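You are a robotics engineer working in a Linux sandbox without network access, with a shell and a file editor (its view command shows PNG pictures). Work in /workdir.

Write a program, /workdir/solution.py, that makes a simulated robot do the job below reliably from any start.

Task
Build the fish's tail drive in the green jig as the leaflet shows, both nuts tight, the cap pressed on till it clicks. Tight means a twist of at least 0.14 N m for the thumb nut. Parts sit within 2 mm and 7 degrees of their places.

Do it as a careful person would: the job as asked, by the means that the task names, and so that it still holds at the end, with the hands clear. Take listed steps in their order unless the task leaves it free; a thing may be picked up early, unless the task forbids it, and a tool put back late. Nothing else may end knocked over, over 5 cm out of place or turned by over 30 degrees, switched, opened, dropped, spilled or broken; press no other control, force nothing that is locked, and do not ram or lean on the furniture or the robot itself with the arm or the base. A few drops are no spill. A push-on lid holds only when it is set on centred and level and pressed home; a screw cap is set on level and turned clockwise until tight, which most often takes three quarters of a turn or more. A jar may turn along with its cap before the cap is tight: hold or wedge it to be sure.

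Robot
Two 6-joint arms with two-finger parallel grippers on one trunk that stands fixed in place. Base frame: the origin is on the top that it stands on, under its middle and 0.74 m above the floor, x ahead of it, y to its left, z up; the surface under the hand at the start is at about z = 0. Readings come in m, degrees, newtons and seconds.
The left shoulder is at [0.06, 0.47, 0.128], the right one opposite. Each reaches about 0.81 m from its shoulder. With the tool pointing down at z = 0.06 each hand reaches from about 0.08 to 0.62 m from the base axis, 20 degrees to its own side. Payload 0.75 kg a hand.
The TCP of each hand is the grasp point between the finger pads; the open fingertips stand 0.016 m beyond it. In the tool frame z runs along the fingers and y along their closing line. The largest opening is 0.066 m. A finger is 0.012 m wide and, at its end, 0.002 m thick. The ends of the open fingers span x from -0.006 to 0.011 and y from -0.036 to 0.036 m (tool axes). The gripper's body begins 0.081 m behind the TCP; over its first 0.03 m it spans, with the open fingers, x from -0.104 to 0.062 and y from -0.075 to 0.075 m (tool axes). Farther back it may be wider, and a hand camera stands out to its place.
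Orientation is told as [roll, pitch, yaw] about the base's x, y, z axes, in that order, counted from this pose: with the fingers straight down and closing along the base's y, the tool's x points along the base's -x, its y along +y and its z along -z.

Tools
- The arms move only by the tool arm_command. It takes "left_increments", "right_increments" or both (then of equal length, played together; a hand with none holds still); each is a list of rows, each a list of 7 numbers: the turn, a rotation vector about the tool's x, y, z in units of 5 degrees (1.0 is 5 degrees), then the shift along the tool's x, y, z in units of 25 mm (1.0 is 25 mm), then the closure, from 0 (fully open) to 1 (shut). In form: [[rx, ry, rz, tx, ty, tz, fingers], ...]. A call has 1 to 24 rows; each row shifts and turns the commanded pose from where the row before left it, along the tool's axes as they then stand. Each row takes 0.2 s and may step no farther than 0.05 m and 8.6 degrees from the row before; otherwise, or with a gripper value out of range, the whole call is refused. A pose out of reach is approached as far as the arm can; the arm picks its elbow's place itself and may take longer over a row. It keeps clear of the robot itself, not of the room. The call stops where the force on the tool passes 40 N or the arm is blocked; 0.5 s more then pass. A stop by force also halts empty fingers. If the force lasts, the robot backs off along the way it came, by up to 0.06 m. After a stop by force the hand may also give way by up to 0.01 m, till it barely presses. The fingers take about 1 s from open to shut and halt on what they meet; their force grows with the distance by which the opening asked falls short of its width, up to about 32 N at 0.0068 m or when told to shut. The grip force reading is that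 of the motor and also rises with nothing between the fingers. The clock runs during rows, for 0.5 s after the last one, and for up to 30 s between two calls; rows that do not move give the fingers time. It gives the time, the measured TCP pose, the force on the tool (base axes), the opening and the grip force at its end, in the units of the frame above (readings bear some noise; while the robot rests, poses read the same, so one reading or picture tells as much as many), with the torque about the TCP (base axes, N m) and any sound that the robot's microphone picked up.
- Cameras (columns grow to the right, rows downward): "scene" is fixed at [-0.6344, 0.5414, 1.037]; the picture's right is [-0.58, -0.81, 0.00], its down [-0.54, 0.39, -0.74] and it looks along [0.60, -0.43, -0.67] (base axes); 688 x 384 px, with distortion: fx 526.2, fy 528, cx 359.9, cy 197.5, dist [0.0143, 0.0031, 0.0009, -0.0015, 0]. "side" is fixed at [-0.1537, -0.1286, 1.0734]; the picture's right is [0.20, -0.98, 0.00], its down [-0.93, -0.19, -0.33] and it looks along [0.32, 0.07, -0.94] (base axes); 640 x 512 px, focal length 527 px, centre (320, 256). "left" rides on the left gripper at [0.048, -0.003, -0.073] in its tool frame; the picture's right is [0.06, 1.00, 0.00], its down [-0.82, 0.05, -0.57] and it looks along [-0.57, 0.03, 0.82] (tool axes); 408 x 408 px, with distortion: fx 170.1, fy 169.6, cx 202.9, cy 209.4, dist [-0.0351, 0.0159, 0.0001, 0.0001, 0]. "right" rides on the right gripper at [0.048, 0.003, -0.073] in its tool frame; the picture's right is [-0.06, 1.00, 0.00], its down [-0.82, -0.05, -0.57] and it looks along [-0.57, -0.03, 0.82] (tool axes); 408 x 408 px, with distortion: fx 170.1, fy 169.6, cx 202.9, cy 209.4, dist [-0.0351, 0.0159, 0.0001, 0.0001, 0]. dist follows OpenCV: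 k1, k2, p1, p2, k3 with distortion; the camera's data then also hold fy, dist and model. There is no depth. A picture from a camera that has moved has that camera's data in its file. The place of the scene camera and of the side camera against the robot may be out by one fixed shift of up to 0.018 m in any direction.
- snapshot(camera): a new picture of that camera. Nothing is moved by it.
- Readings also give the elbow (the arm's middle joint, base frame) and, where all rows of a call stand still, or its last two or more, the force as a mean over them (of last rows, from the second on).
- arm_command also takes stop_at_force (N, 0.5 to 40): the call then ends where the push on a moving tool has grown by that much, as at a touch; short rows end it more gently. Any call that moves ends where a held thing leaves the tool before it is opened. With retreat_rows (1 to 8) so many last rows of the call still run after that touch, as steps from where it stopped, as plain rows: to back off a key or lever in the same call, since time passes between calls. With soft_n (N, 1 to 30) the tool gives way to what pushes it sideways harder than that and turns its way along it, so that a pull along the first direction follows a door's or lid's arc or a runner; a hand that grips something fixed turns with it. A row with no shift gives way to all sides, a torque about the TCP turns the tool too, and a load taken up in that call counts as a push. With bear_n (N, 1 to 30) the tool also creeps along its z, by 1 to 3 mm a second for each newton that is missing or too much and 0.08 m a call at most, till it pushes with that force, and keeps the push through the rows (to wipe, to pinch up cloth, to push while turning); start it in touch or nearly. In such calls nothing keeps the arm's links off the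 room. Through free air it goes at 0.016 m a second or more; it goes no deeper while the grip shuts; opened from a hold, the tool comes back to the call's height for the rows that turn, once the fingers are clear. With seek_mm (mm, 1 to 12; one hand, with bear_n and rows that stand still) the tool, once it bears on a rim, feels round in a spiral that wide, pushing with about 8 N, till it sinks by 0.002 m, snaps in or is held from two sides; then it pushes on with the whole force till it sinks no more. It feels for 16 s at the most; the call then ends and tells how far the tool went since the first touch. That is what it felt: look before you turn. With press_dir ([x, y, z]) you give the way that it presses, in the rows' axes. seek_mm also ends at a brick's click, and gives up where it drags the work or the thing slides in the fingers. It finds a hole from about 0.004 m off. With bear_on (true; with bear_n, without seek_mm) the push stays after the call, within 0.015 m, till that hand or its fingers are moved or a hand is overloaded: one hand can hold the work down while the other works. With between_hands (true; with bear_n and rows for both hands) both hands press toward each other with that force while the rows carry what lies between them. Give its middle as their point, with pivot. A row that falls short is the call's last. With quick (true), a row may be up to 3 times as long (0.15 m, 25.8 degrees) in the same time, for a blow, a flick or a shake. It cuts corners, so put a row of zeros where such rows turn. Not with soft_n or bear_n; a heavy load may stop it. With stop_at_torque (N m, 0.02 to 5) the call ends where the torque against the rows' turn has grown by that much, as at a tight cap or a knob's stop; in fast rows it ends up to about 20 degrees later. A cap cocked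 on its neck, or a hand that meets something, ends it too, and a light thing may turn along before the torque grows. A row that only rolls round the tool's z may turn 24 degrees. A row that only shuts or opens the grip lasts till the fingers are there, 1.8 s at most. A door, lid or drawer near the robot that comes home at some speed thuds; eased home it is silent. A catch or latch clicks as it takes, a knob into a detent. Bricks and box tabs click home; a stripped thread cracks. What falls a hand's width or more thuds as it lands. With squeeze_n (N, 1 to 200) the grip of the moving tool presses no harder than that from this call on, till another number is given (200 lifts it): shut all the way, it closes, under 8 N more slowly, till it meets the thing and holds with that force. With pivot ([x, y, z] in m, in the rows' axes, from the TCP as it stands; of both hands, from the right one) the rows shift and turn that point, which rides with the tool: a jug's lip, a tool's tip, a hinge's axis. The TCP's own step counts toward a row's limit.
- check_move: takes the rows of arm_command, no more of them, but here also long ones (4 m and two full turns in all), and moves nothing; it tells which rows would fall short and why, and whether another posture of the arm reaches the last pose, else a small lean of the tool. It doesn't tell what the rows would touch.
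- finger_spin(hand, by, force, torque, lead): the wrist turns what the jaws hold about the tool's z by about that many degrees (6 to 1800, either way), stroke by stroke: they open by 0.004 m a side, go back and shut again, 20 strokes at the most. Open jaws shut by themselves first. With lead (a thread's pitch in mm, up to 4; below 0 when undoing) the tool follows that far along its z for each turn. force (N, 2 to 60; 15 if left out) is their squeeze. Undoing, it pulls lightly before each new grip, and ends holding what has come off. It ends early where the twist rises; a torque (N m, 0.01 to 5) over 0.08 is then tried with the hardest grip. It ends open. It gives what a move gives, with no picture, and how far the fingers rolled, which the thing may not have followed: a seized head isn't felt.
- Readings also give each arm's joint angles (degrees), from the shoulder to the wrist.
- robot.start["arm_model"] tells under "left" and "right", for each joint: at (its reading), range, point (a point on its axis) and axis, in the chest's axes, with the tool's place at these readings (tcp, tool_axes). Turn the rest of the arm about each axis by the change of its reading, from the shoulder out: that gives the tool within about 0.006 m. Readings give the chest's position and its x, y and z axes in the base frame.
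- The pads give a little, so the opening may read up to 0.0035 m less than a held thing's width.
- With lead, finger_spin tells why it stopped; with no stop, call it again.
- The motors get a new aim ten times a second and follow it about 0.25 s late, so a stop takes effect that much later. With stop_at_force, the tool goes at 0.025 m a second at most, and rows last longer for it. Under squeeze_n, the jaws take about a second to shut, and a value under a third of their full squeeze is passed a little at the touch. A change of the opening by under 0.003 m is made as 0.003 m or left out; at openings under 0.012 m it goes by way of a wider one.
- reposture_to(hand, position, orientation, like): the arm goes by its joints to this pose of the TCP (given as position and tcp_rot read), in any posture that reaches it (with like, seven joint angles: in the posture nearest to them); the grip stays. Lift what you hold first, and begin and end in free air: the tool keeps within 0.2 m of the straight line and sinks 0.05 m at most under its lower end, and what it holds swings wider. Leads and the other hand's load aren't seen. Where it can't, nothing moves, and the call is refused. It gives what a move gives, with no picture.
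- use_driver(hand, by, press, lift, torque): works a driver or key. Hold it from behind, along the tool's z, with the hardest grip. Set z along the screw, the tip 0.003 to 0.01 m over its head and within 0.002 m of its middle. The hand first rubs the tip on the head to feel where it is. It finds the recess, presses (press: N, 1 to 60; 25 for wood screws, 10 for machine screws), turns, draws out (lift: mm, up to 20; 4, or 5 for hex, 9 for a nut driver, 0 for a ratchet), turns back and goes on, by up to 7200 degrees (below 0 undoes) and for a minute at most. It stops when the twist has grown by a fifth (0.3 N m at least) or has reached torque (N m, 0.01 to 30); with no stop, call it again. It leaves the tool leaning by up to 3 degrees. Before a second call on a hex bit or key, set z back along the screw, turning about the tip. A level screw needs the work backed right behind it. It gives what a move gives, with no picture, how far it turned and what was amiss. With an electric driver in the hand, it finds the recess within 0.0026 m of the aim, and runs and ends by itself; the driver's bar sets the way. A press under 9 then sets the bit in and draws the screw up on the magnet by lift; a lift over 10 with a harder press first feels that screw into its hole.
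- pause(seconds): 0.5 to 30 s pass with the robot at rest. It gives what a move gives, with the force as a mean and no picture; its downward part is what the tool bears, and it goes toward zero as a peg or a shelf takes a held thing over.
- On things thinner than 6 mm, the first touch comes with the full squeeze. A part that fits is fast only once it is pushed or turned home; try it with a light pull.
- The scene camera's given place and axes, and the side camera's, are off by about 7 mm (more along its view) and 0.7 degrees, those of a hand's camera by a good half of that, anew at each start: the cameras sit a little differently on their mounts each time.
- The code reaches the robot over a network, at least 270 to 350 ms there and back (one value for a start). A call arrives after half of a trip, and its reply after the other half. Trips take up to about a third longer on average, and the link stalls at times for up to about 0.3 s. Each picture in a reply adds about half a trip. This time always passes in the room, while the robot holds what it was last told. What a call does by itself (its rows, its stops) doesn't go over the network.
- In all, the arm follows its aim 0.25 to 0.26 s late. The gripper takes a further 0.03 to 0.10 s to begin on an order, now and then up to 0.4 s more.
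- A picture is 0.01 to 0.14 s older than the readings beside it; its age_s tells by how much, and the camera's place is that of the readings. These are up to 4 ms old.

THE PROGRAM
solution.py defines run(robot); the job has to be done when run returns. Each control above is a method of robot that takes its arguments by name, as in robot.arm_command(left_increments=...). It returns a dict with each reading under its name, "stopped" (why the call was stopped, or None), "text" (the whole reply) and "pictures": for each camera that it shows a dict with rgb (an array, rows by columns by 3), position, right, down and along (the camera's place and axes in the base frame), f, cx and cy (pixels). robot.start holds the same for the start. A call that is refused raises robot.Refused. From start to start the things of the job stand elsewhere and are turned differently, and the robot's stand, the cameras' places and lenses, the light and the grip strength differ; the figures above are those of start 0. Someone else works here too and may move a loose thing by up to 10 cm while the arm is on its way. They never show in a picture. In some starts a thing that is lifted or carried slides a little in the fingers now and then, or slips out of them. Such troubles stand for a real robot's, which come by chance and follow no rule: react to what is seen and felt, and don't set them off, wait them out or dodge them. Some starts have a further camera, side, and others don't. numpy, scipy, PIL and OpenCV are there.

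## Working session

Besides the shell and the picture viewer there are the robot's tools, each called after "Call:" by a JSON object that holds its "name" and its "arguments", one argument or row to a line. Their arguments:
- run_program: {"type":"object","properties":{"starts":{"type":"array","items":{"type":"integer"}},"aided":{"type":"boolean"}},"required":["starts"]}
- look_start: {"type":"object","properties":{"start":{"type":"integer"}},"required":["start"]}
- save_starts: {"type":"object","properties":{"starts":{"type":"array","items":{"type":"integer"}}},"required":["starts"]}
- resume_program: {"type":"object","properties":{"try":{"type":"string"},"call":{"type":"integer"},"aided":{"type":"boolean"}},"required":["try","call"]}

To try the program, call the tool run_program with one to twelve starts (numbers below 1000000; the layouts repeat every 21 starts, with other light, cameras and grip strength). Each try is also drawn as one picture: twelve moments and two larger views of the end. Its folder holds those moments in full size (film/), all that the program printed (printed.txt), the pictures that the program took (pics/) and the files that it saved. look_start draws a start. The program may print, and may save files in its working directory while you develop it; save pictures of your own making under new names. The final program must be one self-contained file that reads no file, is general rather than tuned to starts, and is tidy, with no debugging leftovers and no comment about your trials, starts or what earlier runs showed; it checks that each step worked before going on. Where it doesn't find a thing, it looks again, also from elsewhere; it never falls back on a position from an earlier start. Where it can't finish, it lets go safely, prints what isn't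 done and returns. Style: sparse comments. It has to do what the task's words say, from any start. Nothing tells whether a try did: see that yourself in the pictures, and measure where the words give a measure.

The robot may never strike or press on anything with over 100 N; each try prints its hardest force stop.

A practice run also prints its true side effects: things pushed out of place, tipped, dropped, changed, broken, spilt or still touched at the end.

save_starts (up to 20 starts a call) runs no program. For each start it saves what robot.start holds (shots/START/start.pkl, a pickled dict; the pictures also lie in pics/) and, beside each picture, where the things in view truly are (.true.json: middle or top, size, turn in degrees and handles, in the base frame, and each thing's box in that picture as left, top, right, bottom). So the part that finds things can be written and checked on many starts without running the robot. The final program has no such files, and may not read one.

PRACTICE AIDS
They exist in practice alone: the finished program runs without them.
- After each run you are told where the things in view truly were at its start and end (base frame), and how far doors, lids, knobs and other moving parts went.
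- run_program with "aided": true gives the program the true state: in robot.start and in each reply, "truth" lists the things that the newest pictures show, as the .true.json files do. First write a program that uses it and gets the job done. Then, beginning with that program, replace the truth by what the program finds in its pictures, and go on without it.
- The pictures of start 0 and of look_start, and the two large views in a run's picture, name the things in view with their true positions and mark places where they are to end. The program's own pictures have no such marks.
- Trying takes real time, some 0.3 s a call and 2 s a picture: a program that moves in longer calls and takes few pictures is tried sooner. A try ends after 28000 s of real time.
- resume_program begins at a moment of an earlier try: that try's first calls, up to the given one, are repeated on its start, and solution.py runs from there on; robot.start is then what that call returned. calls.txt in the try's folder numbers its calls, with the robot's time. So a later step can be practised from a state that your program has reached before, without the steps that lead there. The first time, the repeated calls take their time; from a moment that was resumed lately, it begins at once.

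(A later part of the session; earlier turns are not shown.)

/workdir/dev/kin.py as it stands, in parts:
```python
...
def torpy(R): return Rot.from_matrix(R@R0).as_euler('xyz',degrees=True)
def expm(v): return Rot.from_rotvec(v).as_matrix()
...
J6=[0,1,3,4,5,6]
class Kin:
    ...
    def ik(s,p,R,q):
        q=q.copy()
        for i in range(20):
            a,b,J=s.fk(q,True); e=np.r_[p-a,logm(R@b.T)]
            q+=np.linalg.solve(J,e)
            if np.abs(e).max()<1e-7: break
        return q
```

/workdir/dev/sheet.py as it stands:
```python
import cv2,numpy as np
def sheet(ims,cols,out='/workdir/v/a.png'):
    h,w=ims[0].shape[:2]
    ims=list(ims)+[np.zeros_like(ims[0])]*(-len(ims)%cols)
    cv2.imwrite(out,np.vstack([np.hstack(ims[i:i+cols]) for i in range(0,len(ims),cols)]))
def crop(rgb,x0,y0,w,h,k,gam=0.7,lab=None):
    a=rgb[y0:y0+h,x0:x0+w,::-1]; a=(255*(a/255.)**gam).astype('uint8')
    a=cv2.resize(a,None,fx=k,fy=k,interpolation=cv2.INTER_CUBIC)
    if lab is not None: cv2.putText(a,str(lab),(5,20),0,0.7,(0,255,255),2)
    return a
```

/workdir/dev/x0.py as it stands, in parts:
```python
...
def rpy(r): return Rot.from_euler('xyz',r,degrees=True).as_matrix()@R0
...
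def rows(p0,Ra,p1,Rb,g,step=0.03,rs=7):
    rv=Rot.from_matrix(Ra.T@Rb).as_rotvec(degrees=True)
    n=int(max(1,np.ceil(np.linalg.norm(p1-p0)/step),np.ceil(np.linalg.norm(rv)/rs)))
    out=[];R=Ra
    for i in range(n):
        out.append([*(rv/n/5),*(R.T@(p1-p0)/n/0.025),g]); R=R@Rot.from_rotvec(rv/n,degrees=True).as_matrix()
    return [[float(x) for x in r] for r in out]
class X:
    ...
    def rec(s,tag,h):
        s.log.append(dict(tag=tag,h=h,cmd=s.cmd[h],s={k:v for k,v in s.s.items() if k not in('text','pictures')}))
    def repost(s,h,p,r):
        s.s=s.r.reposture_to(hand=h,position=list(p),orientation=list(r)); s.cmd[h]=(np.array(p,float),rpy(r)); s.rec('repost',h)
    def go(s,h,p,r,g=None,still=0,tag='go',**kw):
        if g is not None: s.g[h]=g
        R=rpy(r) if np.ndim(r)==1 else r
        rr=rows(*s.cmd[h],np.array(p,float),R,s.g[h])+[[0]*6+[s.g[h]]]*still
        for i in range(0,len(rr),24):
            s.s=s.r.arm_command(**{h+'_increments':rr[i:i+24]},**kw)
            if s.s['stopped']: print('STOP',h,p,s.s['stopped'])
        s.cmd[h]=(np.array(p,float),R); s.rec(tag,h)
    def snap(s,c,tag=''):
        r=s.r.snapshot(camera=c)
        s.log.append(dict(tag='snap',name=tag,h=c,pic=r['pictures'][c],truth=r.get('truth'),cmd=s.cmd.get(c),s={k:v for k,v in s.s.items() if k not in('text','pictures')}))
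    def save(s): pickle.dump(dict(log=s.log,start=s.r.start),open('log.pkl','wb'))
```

View /workdir/v/a.png

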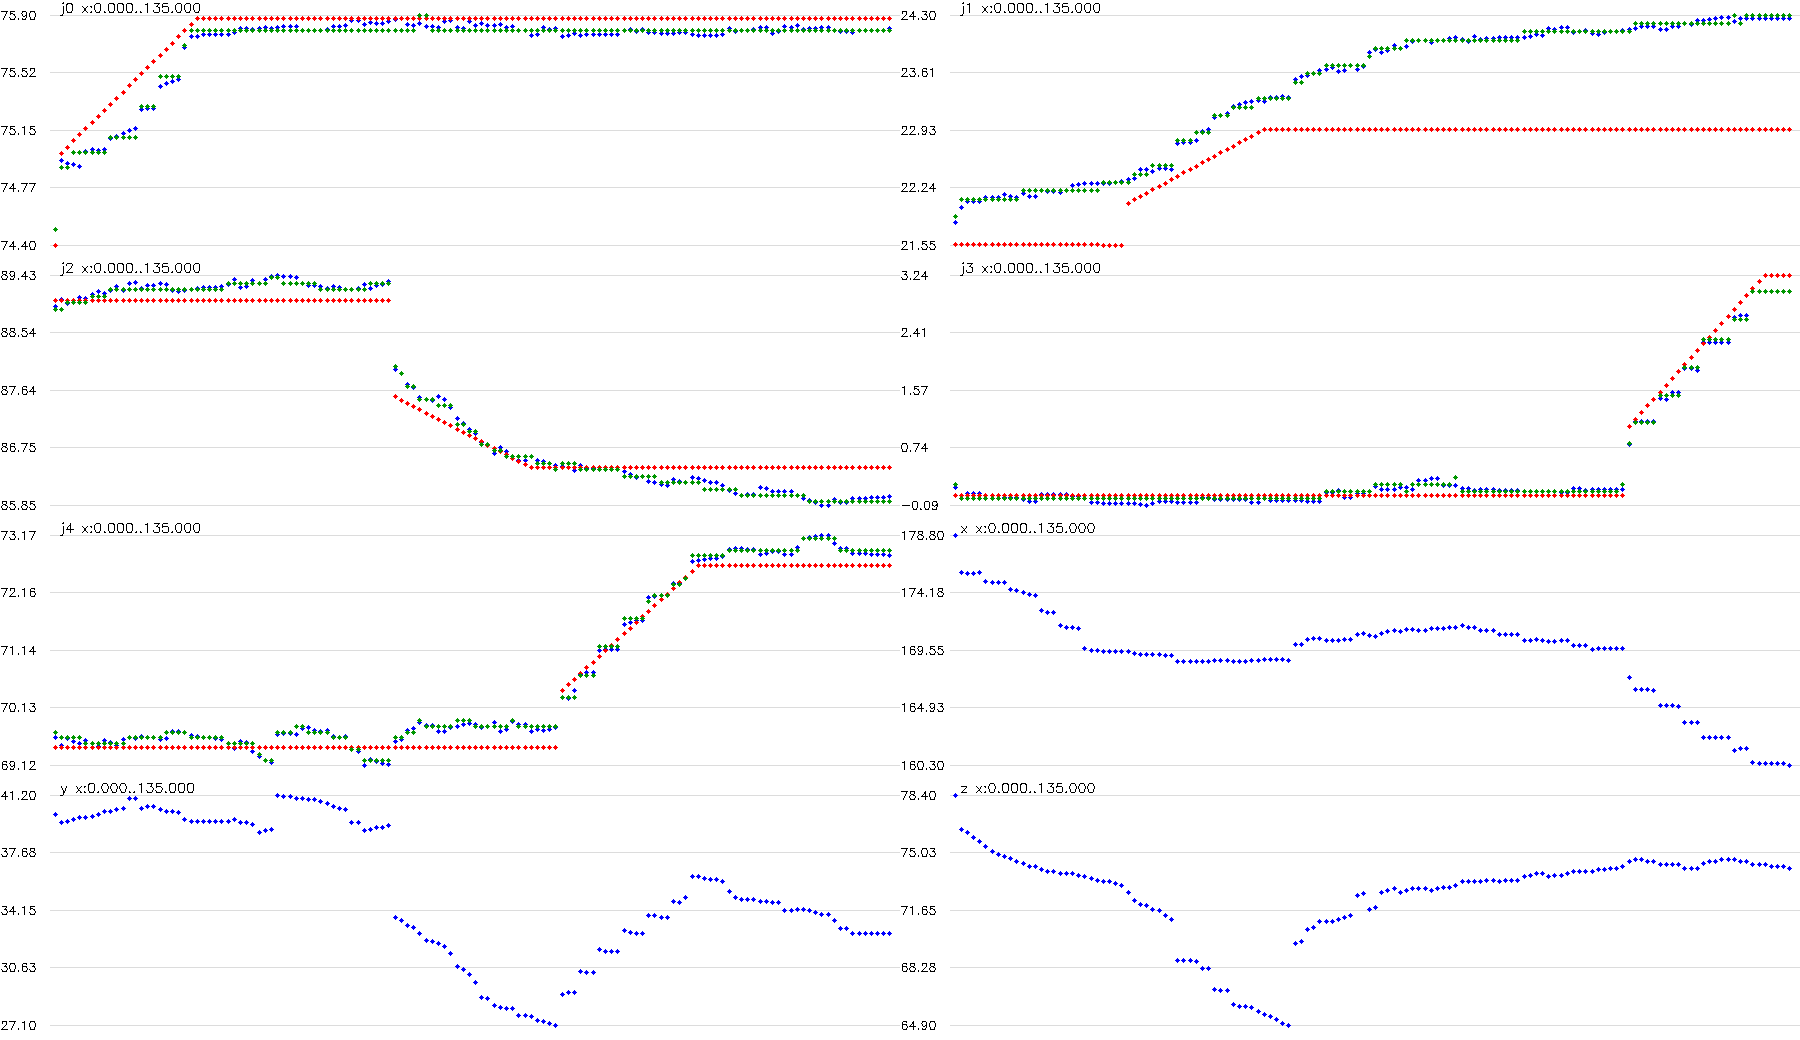

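```bash
cd /workdir; cat > dev/an3.py <<'E'
import sys,glob; sys.path.insert(0,'dev')
from kin import *; import pickle; from plot import *; from sheet import *
from x0 import rows
np.set_printoptions(precision=2,suppress=True,linewidth=200)
D=pickle.load(open(sorted(glob.glob('runs/*/log.pkl'))[-1],'rb'));L=D['log'][3:]
K=Kin(D['start'],'left')
for dec in (2,3,9):
    p,R=L[0]['cmd']; out=[]
    for a,l in zip(L,L[1:]):
        for r in rows(*a['cmd'],*l['cmd'],0):
            r=np.round(r,dec); p=p+R@r[3:6]*0.025; R=R@expm(np.radians(r[:3]*5))
        s=l['s'];qr=np.radians(np.array(s['left_joint angles'])[J6])
        out.append(np.degrees(K.ik(p,R,qr)-qr))
    print(dec);print(np.array(out)[[0,22,26,49,53,76,80,103,107,130,134]])
for l in L[:28]+L[82:110]:
    s=l['s']; print(l['tag'],(np.array(s['left_position'])-l['cmd'][0])*1000,np.array(s['left_tcp_rot'])-torpy(l['cmd'][1]),s['left_position'],s['left_ft_force'],s['left_moment'])
E
python3 dev/an3.py
```

```text
2
[[ 0.1  -0.54  0.13  0.04 -0.17  0.03]
 [-0.12 -0.91  0.25  0.04 -0.33 -0.59]
 [-0.12 -1.01  0.25  0.04 -0.33 -0.59]
 [-0.01 -0.47 -0.26 -0.27  0.62 -0.36]
 [-0.01 -0.47 -0.36 -0.27  0.62 -0.36]
 [ 0.06 -1.26 -0.13 -0.14  0.02 -0.01]
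 [ 0.06 -1.26  0.07 -0.24  0.02 -0.01]
 [-0.31 -0.77 -0.65  0.4   0.76 -0.52]
 [-0.31 -0.77 -0.55  0.3   0.76 -0.52]
 [-0.68 -1.53  0.55  0.99 -0.1  -0.71]
 [-0.68 -1.53  0.55  0.99 -0.1  -0.71]]
3
[[ 0.1  -0.55  0.13  0.04 -0.17  0.03]
 [ 0.07 -0.68 -0.11  0.04 -0.19 -0.18]
 [ 0.07 -0.78 -0.11  0.04 -0.19 -0.18]
 [ 0.06 -0.36 -0.22  0.02  0.3  -0.18]
 [ 0.06 -0.36 -0.32  0.02  0.3  -0.18]
 [ 0.06 -1.12 -0.15 -0.21 -0.36  0.23]
 [ 0.06 -1.12  0.05 -0.31 -0.36  0.23]
 [ 0.1  -1.21  0.23 -0.14 -0.19  0.28]
 [ 0.1  -1.21  0.33 -0.24 -0.19  0.28]
 [ 0.14 -1.37  0.47  0.11 -0.27  0.14]
 [ 0.14 -1.37  0.47  0.11 -0.27  0.14]]
9
[[ 0.1  -0.55  0.13  0.04 -0.17  0.03]
 [ 0.08 -0.65 -0.17  0.04 -0.17 -0.17]
 [ 0.08 -0.75 -0.17  0.04 -0.17 -0.17]
 [ 0.08 -0.37 -0.17  0.04  0.23 -0.17]
 [ 0.08 -0.37 -0.27  0.04  0.23 -0.17]
 [ 0.08 -1.07 -0.17 -0.16 -0.37  0.23]
 [ 0.08 -1.07  0.03 -0.26 -0.37  0.23]
 [ 0.08 -1.17  0.23 -0.06 -0.17  0.23]
 [ 0.08 -1.17  0.33 -0.16 -0.17  0.23]
 [ 0.08 -1.37  0.53  0.24 -0.27  0.03]
 [ 0.08 -1.37  0.53  0.24 -0.27  0.03]]
go [-1.2  0.  -1.6] [ 0.3  0.2 -0.2] [0.1788, 0.04, 0.0784] [0.4, -2.5, 3.4] [0.21, 0.1, -0.02]
pre0 [ 0.31  0.73 -3.6 ] [0.5 0.1 0.1] [0.1758, 0.0395, 0.0764] [0.1, 0.6, 2.4] [-0.09, 0.09, 0.03]
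id0 [ 0.51  0.91 -3.8 ] [0.6  0.2  0.04] [0.1757, 0.0396, 0.0762] [0.7, -0.9, 3.8] [0.2, 0.14, 0.03]
id0 [ 0.81  1.09 -4.1 ] [0.6  0.2  0.08] [0.1757, 0.0397, 0.0759] [0.6, 0.0, 3.5] [0.14, 0.14, 0.06]
id0 [ 1.21  1.27 -4.3 ] [0.6  0.2  0.12] [0.1758, 0.0398, 0.0757] [0.3, -0.4, 2.9] [0.15, 0.13, 0.06]
id0 [ 0.81  1.35 -4.6 ] [0.7  0.2  0.16] [0.1751, 0.0398, 0.0754] [1.0, -3.6, 2.5] [0.13, 0.12, 0.0]
id0 [ 1.02  1.53 -4.9 ] [0.7 0.2 0.2] [0.175, 0.0399, 0.0751] [1.2, -2.7, 2.7] [0.16, 0.14, 0.02]
id0 [ 1.32  1.71 -5.1 ] [0.7  0.2  0.24] [0.175, 0.04, 0.0749] [-0.2, -2.5, 3.1] [0.1, 0.13, 0.04]
id0 [ 1.62  1.99 -5.2 ] [0.8  0.2  0.28] [0.175, 0.0402, 0.0748] [1.1, -1.2, 2.4] [0.11, 0.12, 0.02]
id0 [ 1.32  2.07 -5.3 ] [0.8  0.2  0.32] [0.1744, 0.0402, 0.0747] [2.1, -4.6, 2.9] [0.14, 0.14, 0.01]
id0 [ 1.52  2.25 -5.5 ] [0.8  0.2  0.36] [0.1743, 0.0403, 0.0745] [1.3, -4.3, 3.3] [0.11, 0.13, 0.0]
id0 [ 1.72  2.43 -5.6 ] [0.9 0.2 0.2] [0.1742, 0.0404, 0.0744] [-0.7, 4.8, 0.1] [-0.14, -0.13, -0.04]
id0 [ 1.82  3.11 -5.8 ] [1.   0.2  0.24] [0.174, 0.041, 0.0742] [-0.5, 4.3, -0.2] [-0.15, -0.1, 0.01]
id0 [ 2.03  3.19 -5.8 ] [1.   0.2  0.28] [0.1739, 0.041, 0.0742] [0.0, 3.5, -1.0] [-0.12, -0.11, -0.01]
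id0 [ 1.13  2.66 -6.  ] [1.   0.3  0.12] [0.1727, 0.0404, 0.074] [0.3, 0.6, 2.1] [0.13, -0.05, -0.05]
id0 [ 1.33  2.84 -6.1 ] [1.   0.3  0.16] [0.1726, 0.0405, 0.0739] [-0.2, 1.6, 0.6] [-0.08, -0.07, -0.08]
id0 [ 1.63  2.92 -6.1 ] [1.  0.3 0.2] [0.1726, 0.0405, 0.0739] [0.2, 2.8, 0.8] [-0.07, -0.09, -0.03]
id0 [ 0.83  2.8  -6.2 ] [1.   0.3  0.14] [0.1715, 0.0403, 0.0738] [-1.1, 4.6, 0.1] [-0.1, -0.11, -0.04]
id0 [ 1.04  2.77 -6.2 ] [1.   0.3  0.18] [0.1714, 0.0402, 0.0738] [-1.8, 3.9, 0.4] [-0.07, -0.11, -0.03]
id0 [ 1.34  2.85 -6.2 ] [1.1  0.3  0.22] [0.1714, 0.0402, 0.0738] [-0.5, 4.9, 0.6] [-0.08, -0.08, -0.02]
id0 [ 1.54  2.83 -6.3 ] [1.1  0.3  0.26] [0.1713, 0.0401, 0.0737] [-1.0, 3.9, 0.7] [-0.1, -0.12, -0.04]
id0 [ 0.24  2.5  -6.4 ] [1.1 0.3 0.2] [0.1697, 0.0397, 0.0736] [0.8, 1.2, 1.2] [0.17, 0.13, -0.01]
id0 [ 0.34  2.48 -6.5 ] [1.1  0.2  0.24] [0.1695, 0.0396, 0.0735] [-0.3, 0.7, 2.0] [0.19, 0.16, 0.02]
id0 [ 0.65  2.56 -6.6 ] [1.1  0.2  0.28] [0.1695, 0.0396, 0.0734] [-0.2, 0.0, 1.0] [0.17, 0.14, 0.06]
hold0 [ 0.55  2.56 -6.7 ] [1.1  0.2  0.18] [0.1694, 0.0396, 0.0733] [0.2, 0.1, 1.7] [0.17, 0.13, 0.05]
hold0 [ 0.55  2.56 -6.7 ] [1.1  0.2  0.18] [0.1694, 0.0396, 0.0733] [-0.1, -0.1, 0.8] [0.16, 0.11, 0.05]
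hold0 [ 0.55  2.56 -6.8 ] [1.1  0.2  0.18] [0.1694, 0.0396, 0.0732] [0.7, -0.2, 0.2] [0.13, 0.12, 0.02]
hold0 [ 0.55  2.56 -6.9 ] [1.1  0.2  0.18] [0.1694, 0.0396, 0.0731] [-0.2, 0.8, 1.4] [0.14, 0.12, 0.06]
pre4 [ 0.43  0.78 -8.64] [ 0.91  0.36 -0.02] [0.1715, 0.029, 0.0733] [0.3, 0.6, -0.1] [-0.24, 0.03, 0.02]
id4 [ 0.41  0.54 -8.64] [ 0.82  0.33 -0.02] [0.1714, 0.0291, 0.0733] [0.1, 0.5, -0.6] [-0.24, 0.05, 0.04]
id4 [ 0.5   0.2  -8.64] [ 0.82  0.31 -0.02] [0.1714, 0.0291, 0.0733] [0.6, 0.1, -0.4] [-0.23, 0.04, 0.03]
id4 [ 0.28  1.16 -8.64] [ 1.02  0.38 -0.02] [0.1711, 0.0304, 0.0733] [-2.4, 5.3, -0.8] [-0.19, -0.12, -0.03]
id4 [ 0.37  0.72 -8.54] [ 0.93  0.35 -0.02] [0.1711, 0.0303, 0.0734] [-2.4, 4.8, -1.4] [-0.18, -0.12, 0.01]
id4 [ 0.45  0.38 -8.54] [ 0.83  0.32 -0.02] [0.1711, 0.0303, 0.0734] [-0.8, 1.6, -0.9] [-0.07, -0.13, -0.03]
id4 [ 0.24  1.45 -8.65] [ 1.13  0.4  -0.02] [0.1708, 0.0317, 0.0733] [-0.4, 5.9, -0.6] [-0.2, -0.1, -0.02]
id4 [ 0.32  1.01 -8.55] [ 1.04  0.37 -0.02] [0.1708, 0.0316, 0.0734] [-0.5, 4.6, -1.2] [-0.17, -0.13, -0.02]
id4 [ 0.41  0.67 -8.55] [ 0.94  0.34 -0.02] [0.1708, 0.0316, 0.0734] [0.2, 0.8, 0.3] [-0.08, -0.1, -0.04]
id4 [ 0.49  0.33 -8.56] [ 0.85  0.32 -0.02] [0.1708, 0.0316, 0.0734] [0.0, 0.4, -0.5] [-0.06, -0.12, -0.01]
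id4 [ 0.08  1.29 -8.36] [ 1.15  0.39 -0.02] [0.1703, 0.0329, 0.0736] [-3.0, 8.9, -2.3] [-0.2, -0.14, -0.05]
id4 [ 0.16  0.86 -8.27] [ 1.05  0.36 -0.02] [0.1703, 0.0328, 0.0737] [-1.9, 8.1, -1.5] [-0.18, -0.14, -0.01]
id4 [ 0.35  0.42 -8.17] [ 0.96  0.34 -0.02] [0.1704, 0.0327, 0.0738] [0.1, -0.7, 0.2] [-0.01, -0.08, -0.01]
id4 [ 0.33  0.08 -8.18] [ 0.86  0.31 -0.02] [0.1703, 0.0327, 0.0738] [0.5, 0.3, 0.4] [-0.03, -0.04, 0.01]
id4 [ 0.32  0.84 -8.38] [ 1.16  0.38 -0.02] [0.1702, 0.0338, 0.0736] [-1.1, 5.8, -0.1] [-0.17, -0.14, 0.01]
id4 [ 0.4   0.5  -8.29] [ 1.07  0.36 -0.02] [0.1702, 0.0338, 0.0737] [-1.7, 5.1, -0.8] [-0.18, -0.14, -0.03]
id4 [ 0.59  0.07 -8.3 ] [ 0.97  0.33 -0.02] [0.1703, 0.0337, 0.0737] [-0.9, 4.2, -1.6] [-0.15, -0.13, -0.04]
id4 [ 0.67 -0.27 -8.21] [ 0.87  0.3  -0.02] [0.1703, 0.0337, 0.0738] [0.7, -1.8, 0.5] [-0.04, -0.07, 0.02]
id4 [ 0.36  0.39 -8.12] [ 0.98  0.37 -0.02] [0.1699, 0.0347, 0.0739] [-0.9, 3.4, -0.6] [-0.2, -0.15, -0.02]
id4 [ 0.44 -0.05 -8.13] [ 0.88  0.35 -0.02] [0.1699, 0.0346, 0.0739] [-1.4, 4.7, -0.2] [-0.19, -0.14, -0.07]
id4 [ 0.53 -0.08 -8.14] [ 0.89  0.32 -0.02] [0.1699, 0.0349, 0.0739] [-0.7, 1.5, -0.1] [-0.16, -0.13, -0.01]
id4 [ 0.32  0.88 -8.15] [ 1.09  0.39 -0.03] [0.1696, 0.0362, 0.0739] [-1.6, 6.7, 0.2] [-0.07, -0.11, 0.0]
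id4 [ 0.5   0.54 -8.06] [ 0.99  0.37 -0.03] [0.1697, 0.0362, 0.074] [-1.9, 5.0, -0.8] [-0.16, -0.13, -0.04]
hold4 [ 0.5   0.44 -8.06] [ 0.99  0.37 -0.03] [0.1697, 0.0361, 0.074] [-0.9, 4.4, -1.2] [-0.2, -0.14, -0.02]
hold4 [ 0.5   0.34 -7.96] [ 0.99  0.37 -0.03] [0.1697, 0.036, 0.0741] [-1.1, 4.5, -1.3] [-0.17, -0.15, 0.0]
hold4 [ 0.5   0.34 -7.96] [ 0.99  0.37 -0.03] [0.1697, 0.036, 0.0741] [-1.4, 4.2, 0.0] [-0.17, -0.11, 0.02]
hold4 [ 0.5   0.24 -7.86] [ 0.99  0.37 -0.03] [0.1697, 0.0359, 0.0742] [-1.3, 3.7, -1.1] [-0.15, -0.1, 0.02]
pre3 [ 1.32  0.46 -7.59] [1.14 0.06 0.05] [0.1673, 0.0353, 0.0745] [-0.7, 4.4, 0.1] [-0.1, -0.1, -0.01]
```

```bash
cd /workdir; python3 - <<'E'
import re
s=open('dev/x0.py').read()
s=s.replace("""            if s.s['stopped']: print('STOP',h,p,s.s['stopped'])
""","""            bad=s.s['stopped'] or [v for k,v in s.s.items() if 'out of reach' in k]
            if bad:
                print('STOP',h,p,bad); s.cmd[h]=(np.array(s.s[h+'_position']),rpy(s.s[h+'_tcp_rot'])); s.rec('stop',h); return False
""").replace("s.cmd[h]=(np.array(p,float),R); s.rec(tag,h)","s.cmd[h]=(np.array(p,float),R); s.rec(tag,h); return True")
open('dev/x0.py','w').write(s)
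E
cat > solution.py <<'E'
import sys; sys.path.insert(0,'/workdir/dev')
from x0 import *
def run(robot):
    x=X(robot)
    T={}
    for t in robot.start['truth']: T.setdefault(t['name'],t)
    x.repost('right',[0.33,-0.2,0.3],[0,0,0])
    x.repost('left',[0.25,0.2,0.25],[0,0,0])
    def orbit(h,name,c,z,yaws,dx=0.0):
        for yw in yaws:
            yw,pt=yw if isinstance(yw,tuple) else (yw,0)
            R=rpy([0,0,yw])@Rot.from_rotvec([0,pt,0],degrees=True).as_matrix()
            p=np.array([c[0],c[1],z])-rpy([0,0,yw])[:,0]*dx
            x.go(h,p,R,still=1); x.snap(h,name)
    def visit(h,name,z,yaws,dx=0.0,c=None,up=0.12):
        c=T[name]['centre'] if c is None else c
        x.go(h,[*x.cmd[h][0][:2],max(up,x.cmd[h][0][2])],x.cmd[h][1])
        x.go(h,[c[0],c[1],up],[0,0,yaws[0]])
        orbit(h,name,c,z,yaws,dx)
        x.go(h,[*x.cmd[h][0][:2],up],x.cmd[h][1])
    visit('left','drive motor',0.035,[70,25,-20,-65,-110,(-110,-25),(-20,-25),(70,-25)],0.0)
    visit('left','crown gear',0.035,[0,(0,-25),(-90,-25)],0.0)
    visit('left','drive chassis',0.075,[-35,(-35,-25),(10,-25),(-80,-25),(-125,-25)],0.0)
    visit('left','sector gear',0.055,[-110,-65,-20,25,70,(70,-25),(25,-25),(-20,-25),(-65,-25),(-110,-25)],0.0,c=[0.338,0.046])
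    visit('left','thumb nut',0.035,[-65,(-65,-25),(0,-25)],0.0,c=[0.254,0.013])
    visit('left','jig',0.08,[-90,-45,0,45,(45,-25),(0,-25),(-60,-25)],0.0,c=[0.17,0.04])
    x.go('left',[0.3,0.3,0.2],[0,0,0])
    x.go('right',[0.25,-0.1,0.3],[0,0,0])
    visit('right','fin arm',0.045,[71,26,-19,(-19,-25),(26,-25)],0.0)
    x.save()
E
```

```text
(no output)
```

Call:
{"name": "run_program", "arguments": {
  "starts": [4],
  "aided": true
}}

```text
start 4: the program ran to its end; ended at 160 s after 107 calls; force stops 0; side effects: none; picture: runs/007_start4/film.png
truly, at the start (base frame, m): drive chassis middle [0.125, 0.258, 0.024], turned -125.0 degrees; drive motor middle [0.349, 0.408, 0.008], turned 70.0 degrees; crown gear middle [0.225, 0.255, 0.008], turned 63.0 degrees; middle gear middle [0.216, 0.433, 0.008], turned 66.0 degrees; sector gear middle [0.338, 0.046, 0.017], turned -20.0 degrees; gear bridge middle [0.03, -0.198, 0.015], turned -123.0 degrees; fin arm middle [0.247, -0.109, 0.011], turned 71.0 degrees; tail fin middle [0.19, -0.265, 0.095], turned 29.0 degrees; thumb nut middle [0.254, 0.013, 0.008], turned -12.0 degrees; thumb nut middle [0.33, -0.194, 0.008], turned -132.0 degrees; shaft cap middle [0.068, -0.343, 0.007], turned 45.0 degrees; leaflet middle [0.494, 0.081, 0.133], turned -95.0 degrees; fin stand middle [0.19, -0.265, 0.012], turned -61.0 degrees; bridge rest middle [0.029, -0.2, 0.006], turned -123.0 degrees
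truly, at the end (base frame, m): drive chassis middle [0.125, 0.258, 0.024], turned -125.0 degrees; drive motor middle [0.349, 0.408, 0.008], turned 70.0 degrees; crown gear middle [0.225, 0.255, 0.008], turned 63.0 degrees; middle gear middle [0.216, 0.433, 0.008], turned 66.0 degrees; sector gear middle [0.338, 0.046, 0.017], turned -20.0 degrees; gear bridge middle [0.03, -0.198, 0.015], turned -123.0 degrees; fin arm middle [0.247, -0.109, 0.011], turned 71.0 degrees; tail fin middle [0.19, -0.265, 0.095], turned 29.0 degrees; thumb nut middle [0.254, 0.013, 0.008], turned -12.0 degrees; thumb nut middle [0.33, -0.194, 0.008], turned -132.0 degrees; shaft cap middle [0.068, -0.343, 0.007], turned 45.0 degrees; fin stand middle [0.19, -0.265, 0.012], turned -61.0 degrees; bridge rest middle [0.029, -0.2, 0.006], turned -123.0 degrees; leaflet middle [0.494, 0.081, 0.133], turned -95.0 degrees
```

```bash
cd /workdir; cat runs/007_start4/printed.txt; python3 -c "
import sys; sys.path.insert(0,'dev')
from sheet import *; import pickle
L=pickle.load(open('runs/007_start4/log.pkl','rb'))['log']
S=[l for l in L if l['tag']=='snap']
print([(i,l['name']) for i,l in enumerate(S)])
sheet([crop(l['pic']['rgb'],154,115,100,100,3.2,0.7,i) for i,l in enumerate(S) if l['name'] in ('drive motor','crown gear','sector gear','thumb nut')],6)
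"
```

```text
[(0, 'drive motor'), (1, 'drive motor'), (2, 'drive motor'), (3, 'drive motor'), (4, 'drive motor'), (5, 'drive motor'), (6, 'drive motor'), (7, 'drive motor'), (8, 'crown gear'), (9, 'crown gear'), (10, 'crown gear'), (11, 'drive chassis'), (12, 'drive chassis'), (13, 'drive chassis'), (14, 'drive chassis'), (15, 'drive chassis'), (16, 'sector gear'), (17, 'sector gear'), (18, 'sector gear'), (19, 'sector gear'), (20, 'sector gear'), (21, 'sector gear'), (22, 'sector gear'), (23, 'sector gear'), (24, 'sector gear'), (25, 'sector gear'), (26, 'thumb nut'), (27, 'thumb nut'), (28, 'thumb nut'), (29, 'jig'), (30, 'jig'), (31, 'jig'), (32, 'jig'), (33, 'jig'), (34, 'jig'), (35, 'jig'), (36, 'fin arm'), (37, 'fin arm'), (38, 'fin arm'), (39, 'fin arm'), (40, 'fin arm')]
```

View /workdir/v/a.png

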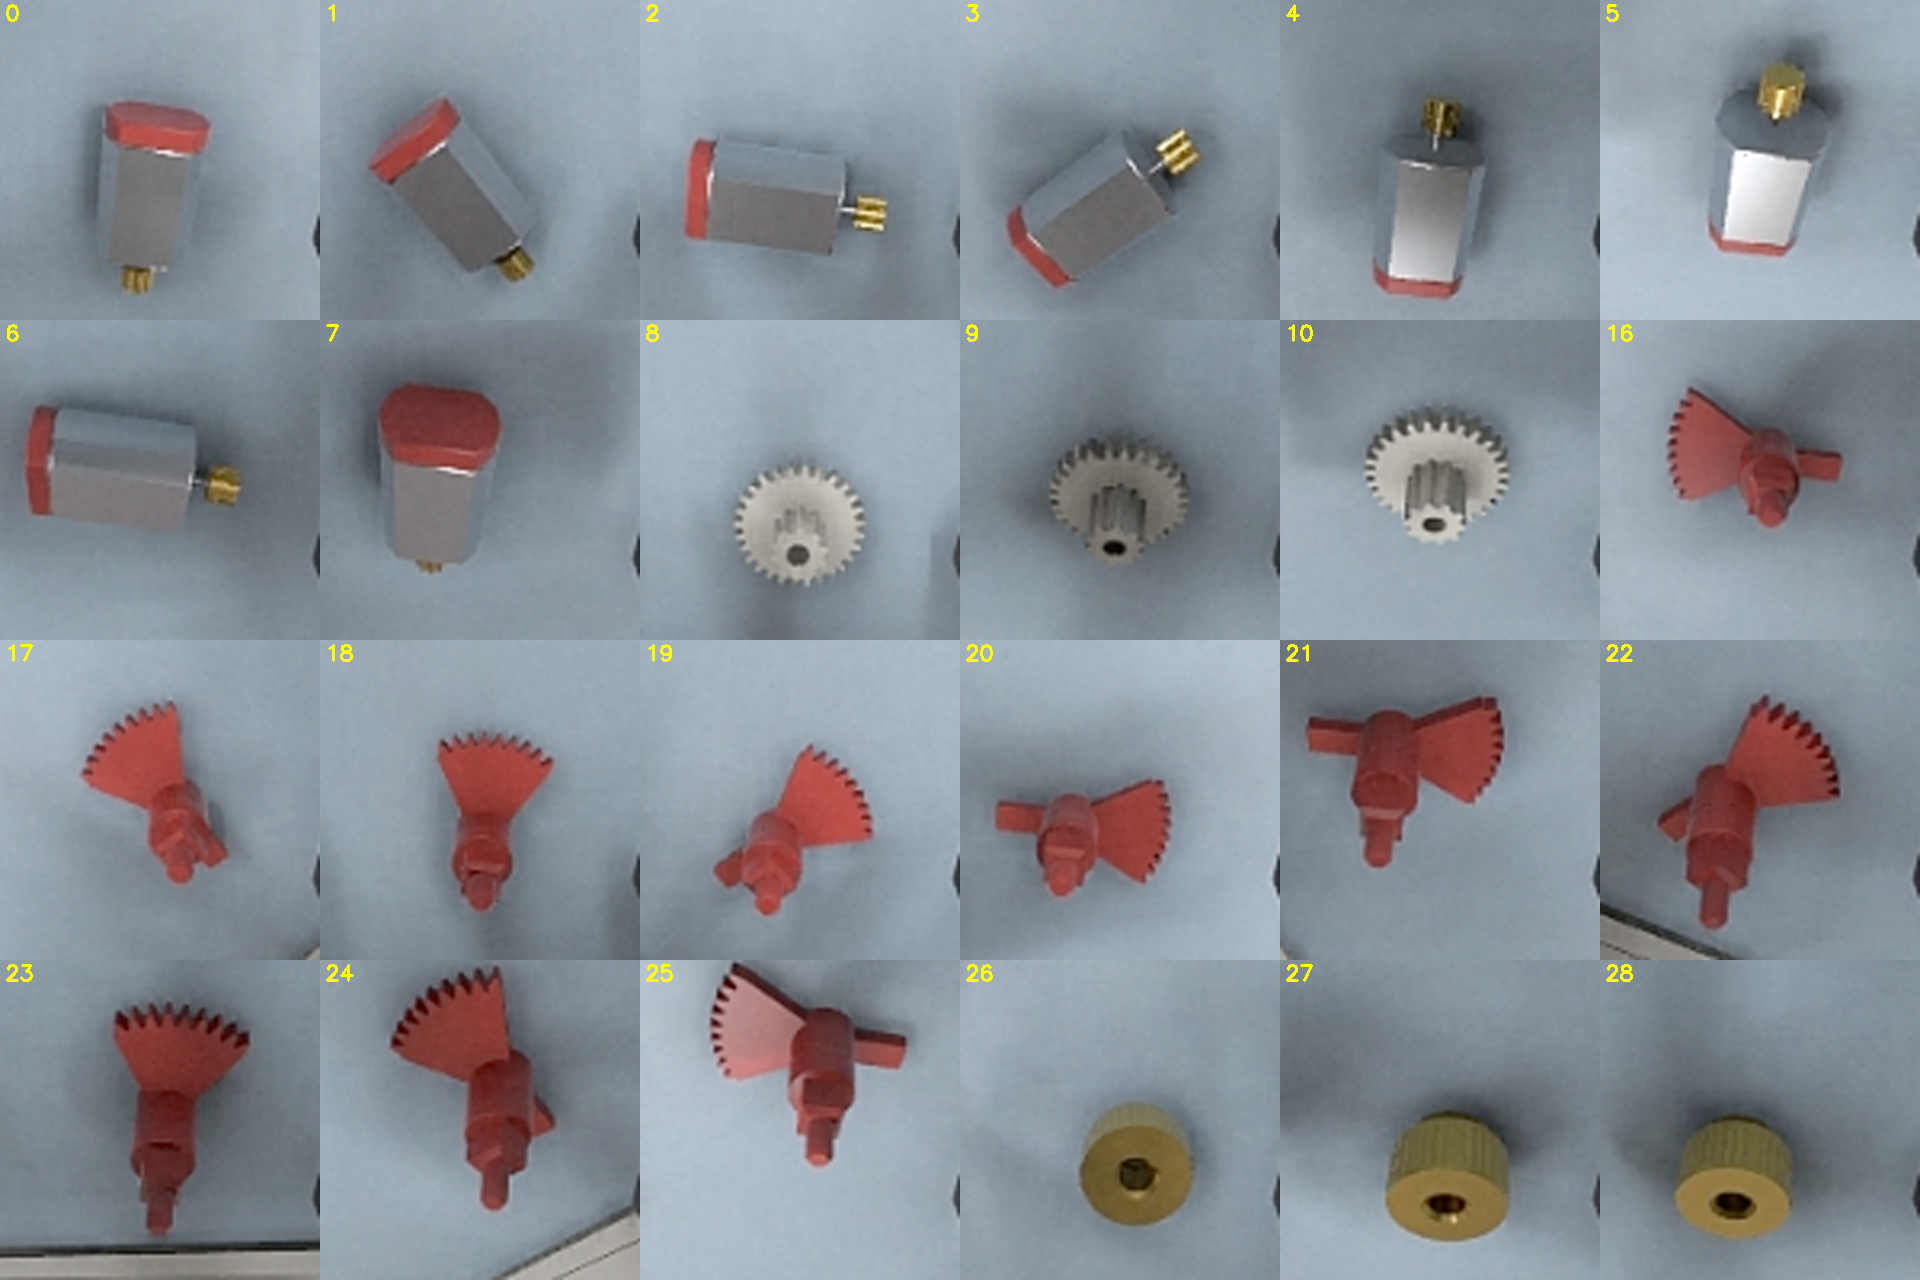

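```bash
cd /workdir; python3 -c "
import sys; sys.path.insert(0,'dev')
from sheet import *; import pickle
L=pickle.load(open('runs/007_start4/log.pkl','rb'))['log']
S=[l for l in L if l['tag']=='snap']
sheet([crop(S[i]['pic']['rgb'],44,40,320,190,3,0.55,i) for i in (12,14,32,34,35,39)],2)
"
```

```text
(no output)
```

View /workdir/v/a.png

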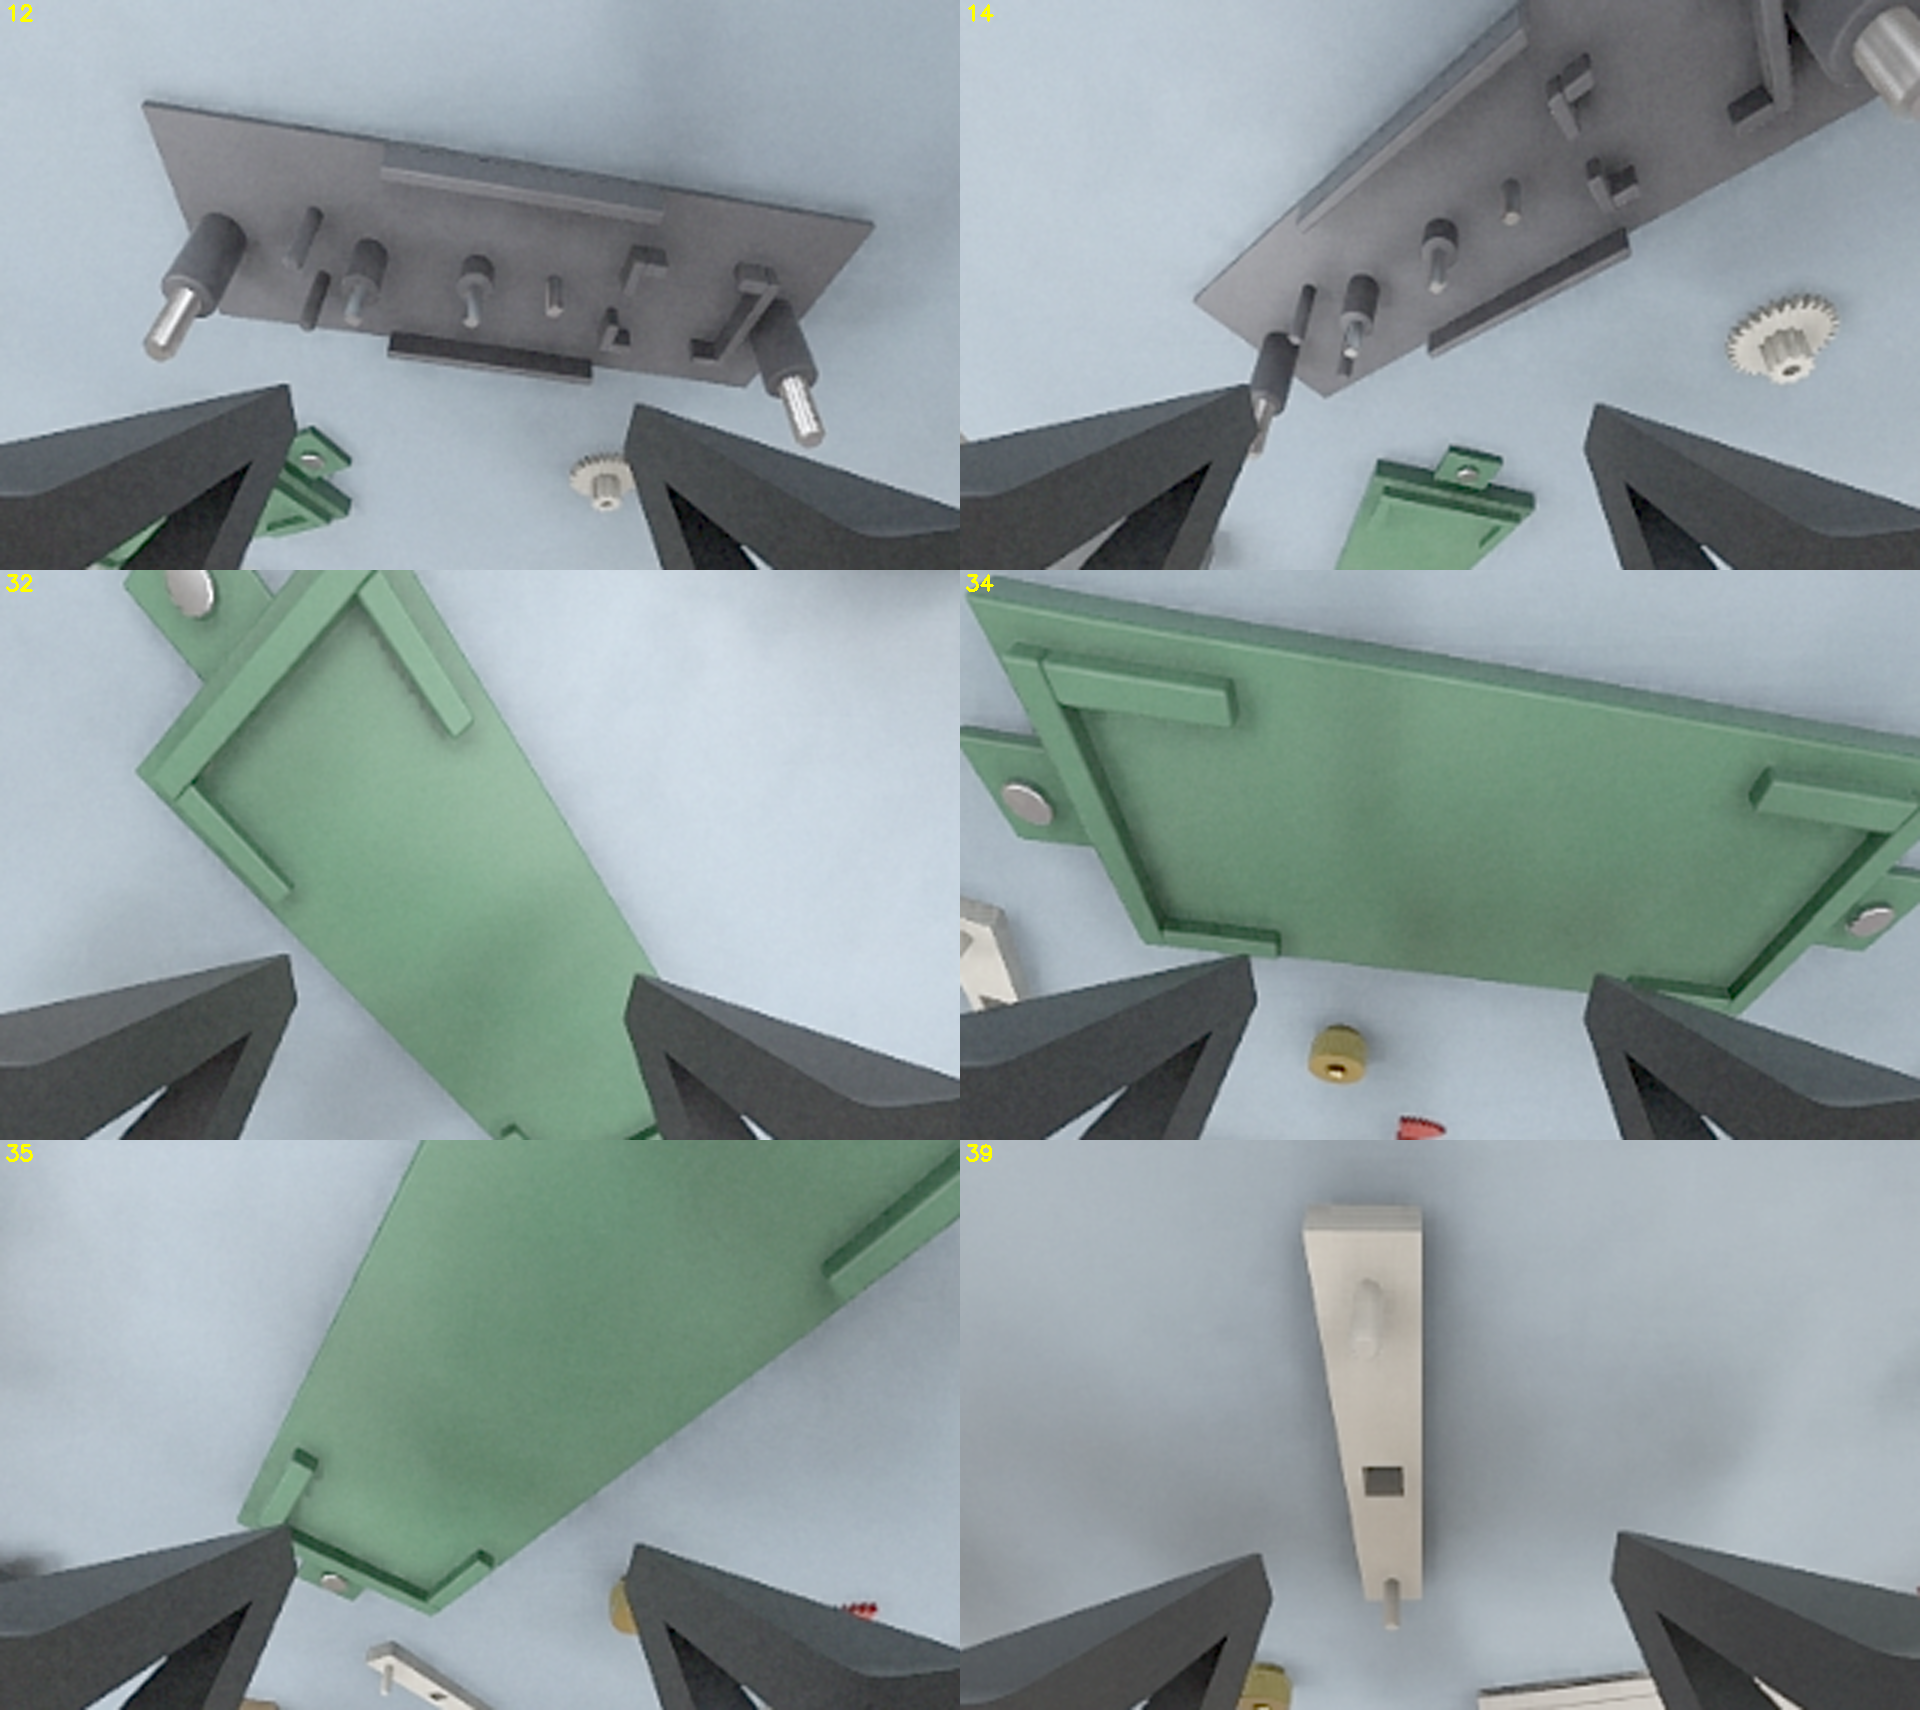

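```bash
cd /workdir; cat > solution.py <<'E'
import sys; sys.path.insert(0,'/workdir/dev')
from x0 import *
def run(robot):
    x=X(robot)
    T={}
    for t in robot.start['truth']: T.setdefault(t['name'],t)
    x.repost('right',[0.33,-0.2,0.3],[0,0,0])
    x.repost('left',[0.25,0.2,0.25],[0,0,0])
    def ori(yw,pt): return rpy([0,0,yw])@Rot.from_rotvec([0,pt,0],degrees=True).as_matrix()
    def orbit(h,name,c,z,yaws,dx=0.0):
        for yw in yaws:
            yw,pt=yw if isinstance(yw,tuple) else (yw,0)
            p=np.array([c[0],c[1],z])-rpy([0,0,yw])[:,0]*dx
            x.go(h,p,ori(yw,pt),still=1); x.snap(h,name)
    def visit(h,name,z,yaws,dx=0.0,c=None,up=0.12):
        c=T[name]['centre'] if c is None else c
        x.go(h,[*x.cmd[h][0][:2],max(up,x.cmd[h][0][2])],x.cmd[h][1])
        x.go(h,[c[0],c[1],up],[0,0,yaws[0]])
        orbit(h,name,c,z,yaws,dx)
        x.go(h,[*x.cmd[h][0][:2],up],x.cmd[h][1])
    if T['tail fin']['tilt']>40:
        visit('right','fin stand',0.09,[0,45,90,(90,-20),(45,-25),(0,-25)],0.0,up=0.15)
        visit('right','tail fin',0.13,[90,45,0],0.0,up=0.15,c=[0.33,-0.42])
        visit('right','gear bridge',0.08,[19,(19,-25),64,109,(109,-25)],0.0,up=0.15,c=[0.065,-0.25])
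    else:
        visit('left','middle gear',0.035,[0,(0,-25),(-90,-25),(-90,-40)],0.0)
        x.go('left',[0.3,0.3,0.2],[0,0,0])
        x.go('right',[0.3,-0.03,0.3],[0,0,0])
        visit('right','shaft cap',0.035,[0,(0,-25),(40,-25)],0.0)
        x.go('right',[0.15,-0.05,0.3],[0,0,0])
        x.go('right',[0.13,-0.22,0.3],[0,0,0])
        for p,yw,pt in (([0.17,-0.25,0.25],0,0),([0.17,-0.25,0.13],0,0),([0.17,-0.25,0.06],0,0),([0.19,-0.23,0.06],-20,-20),([0.19,-0.29,0.06],20,-20)):
            x.go('right',p,ori(yw,pt),still=1); x.snap('right','tail fin')
        x.go('right',[0.15,-0.25,0.3],[0,0,0])
        visit('right','tail fin',0.22,[0,45,90],0.0,up=0.3)
    x.save()
E
```

```text
(no output)
```

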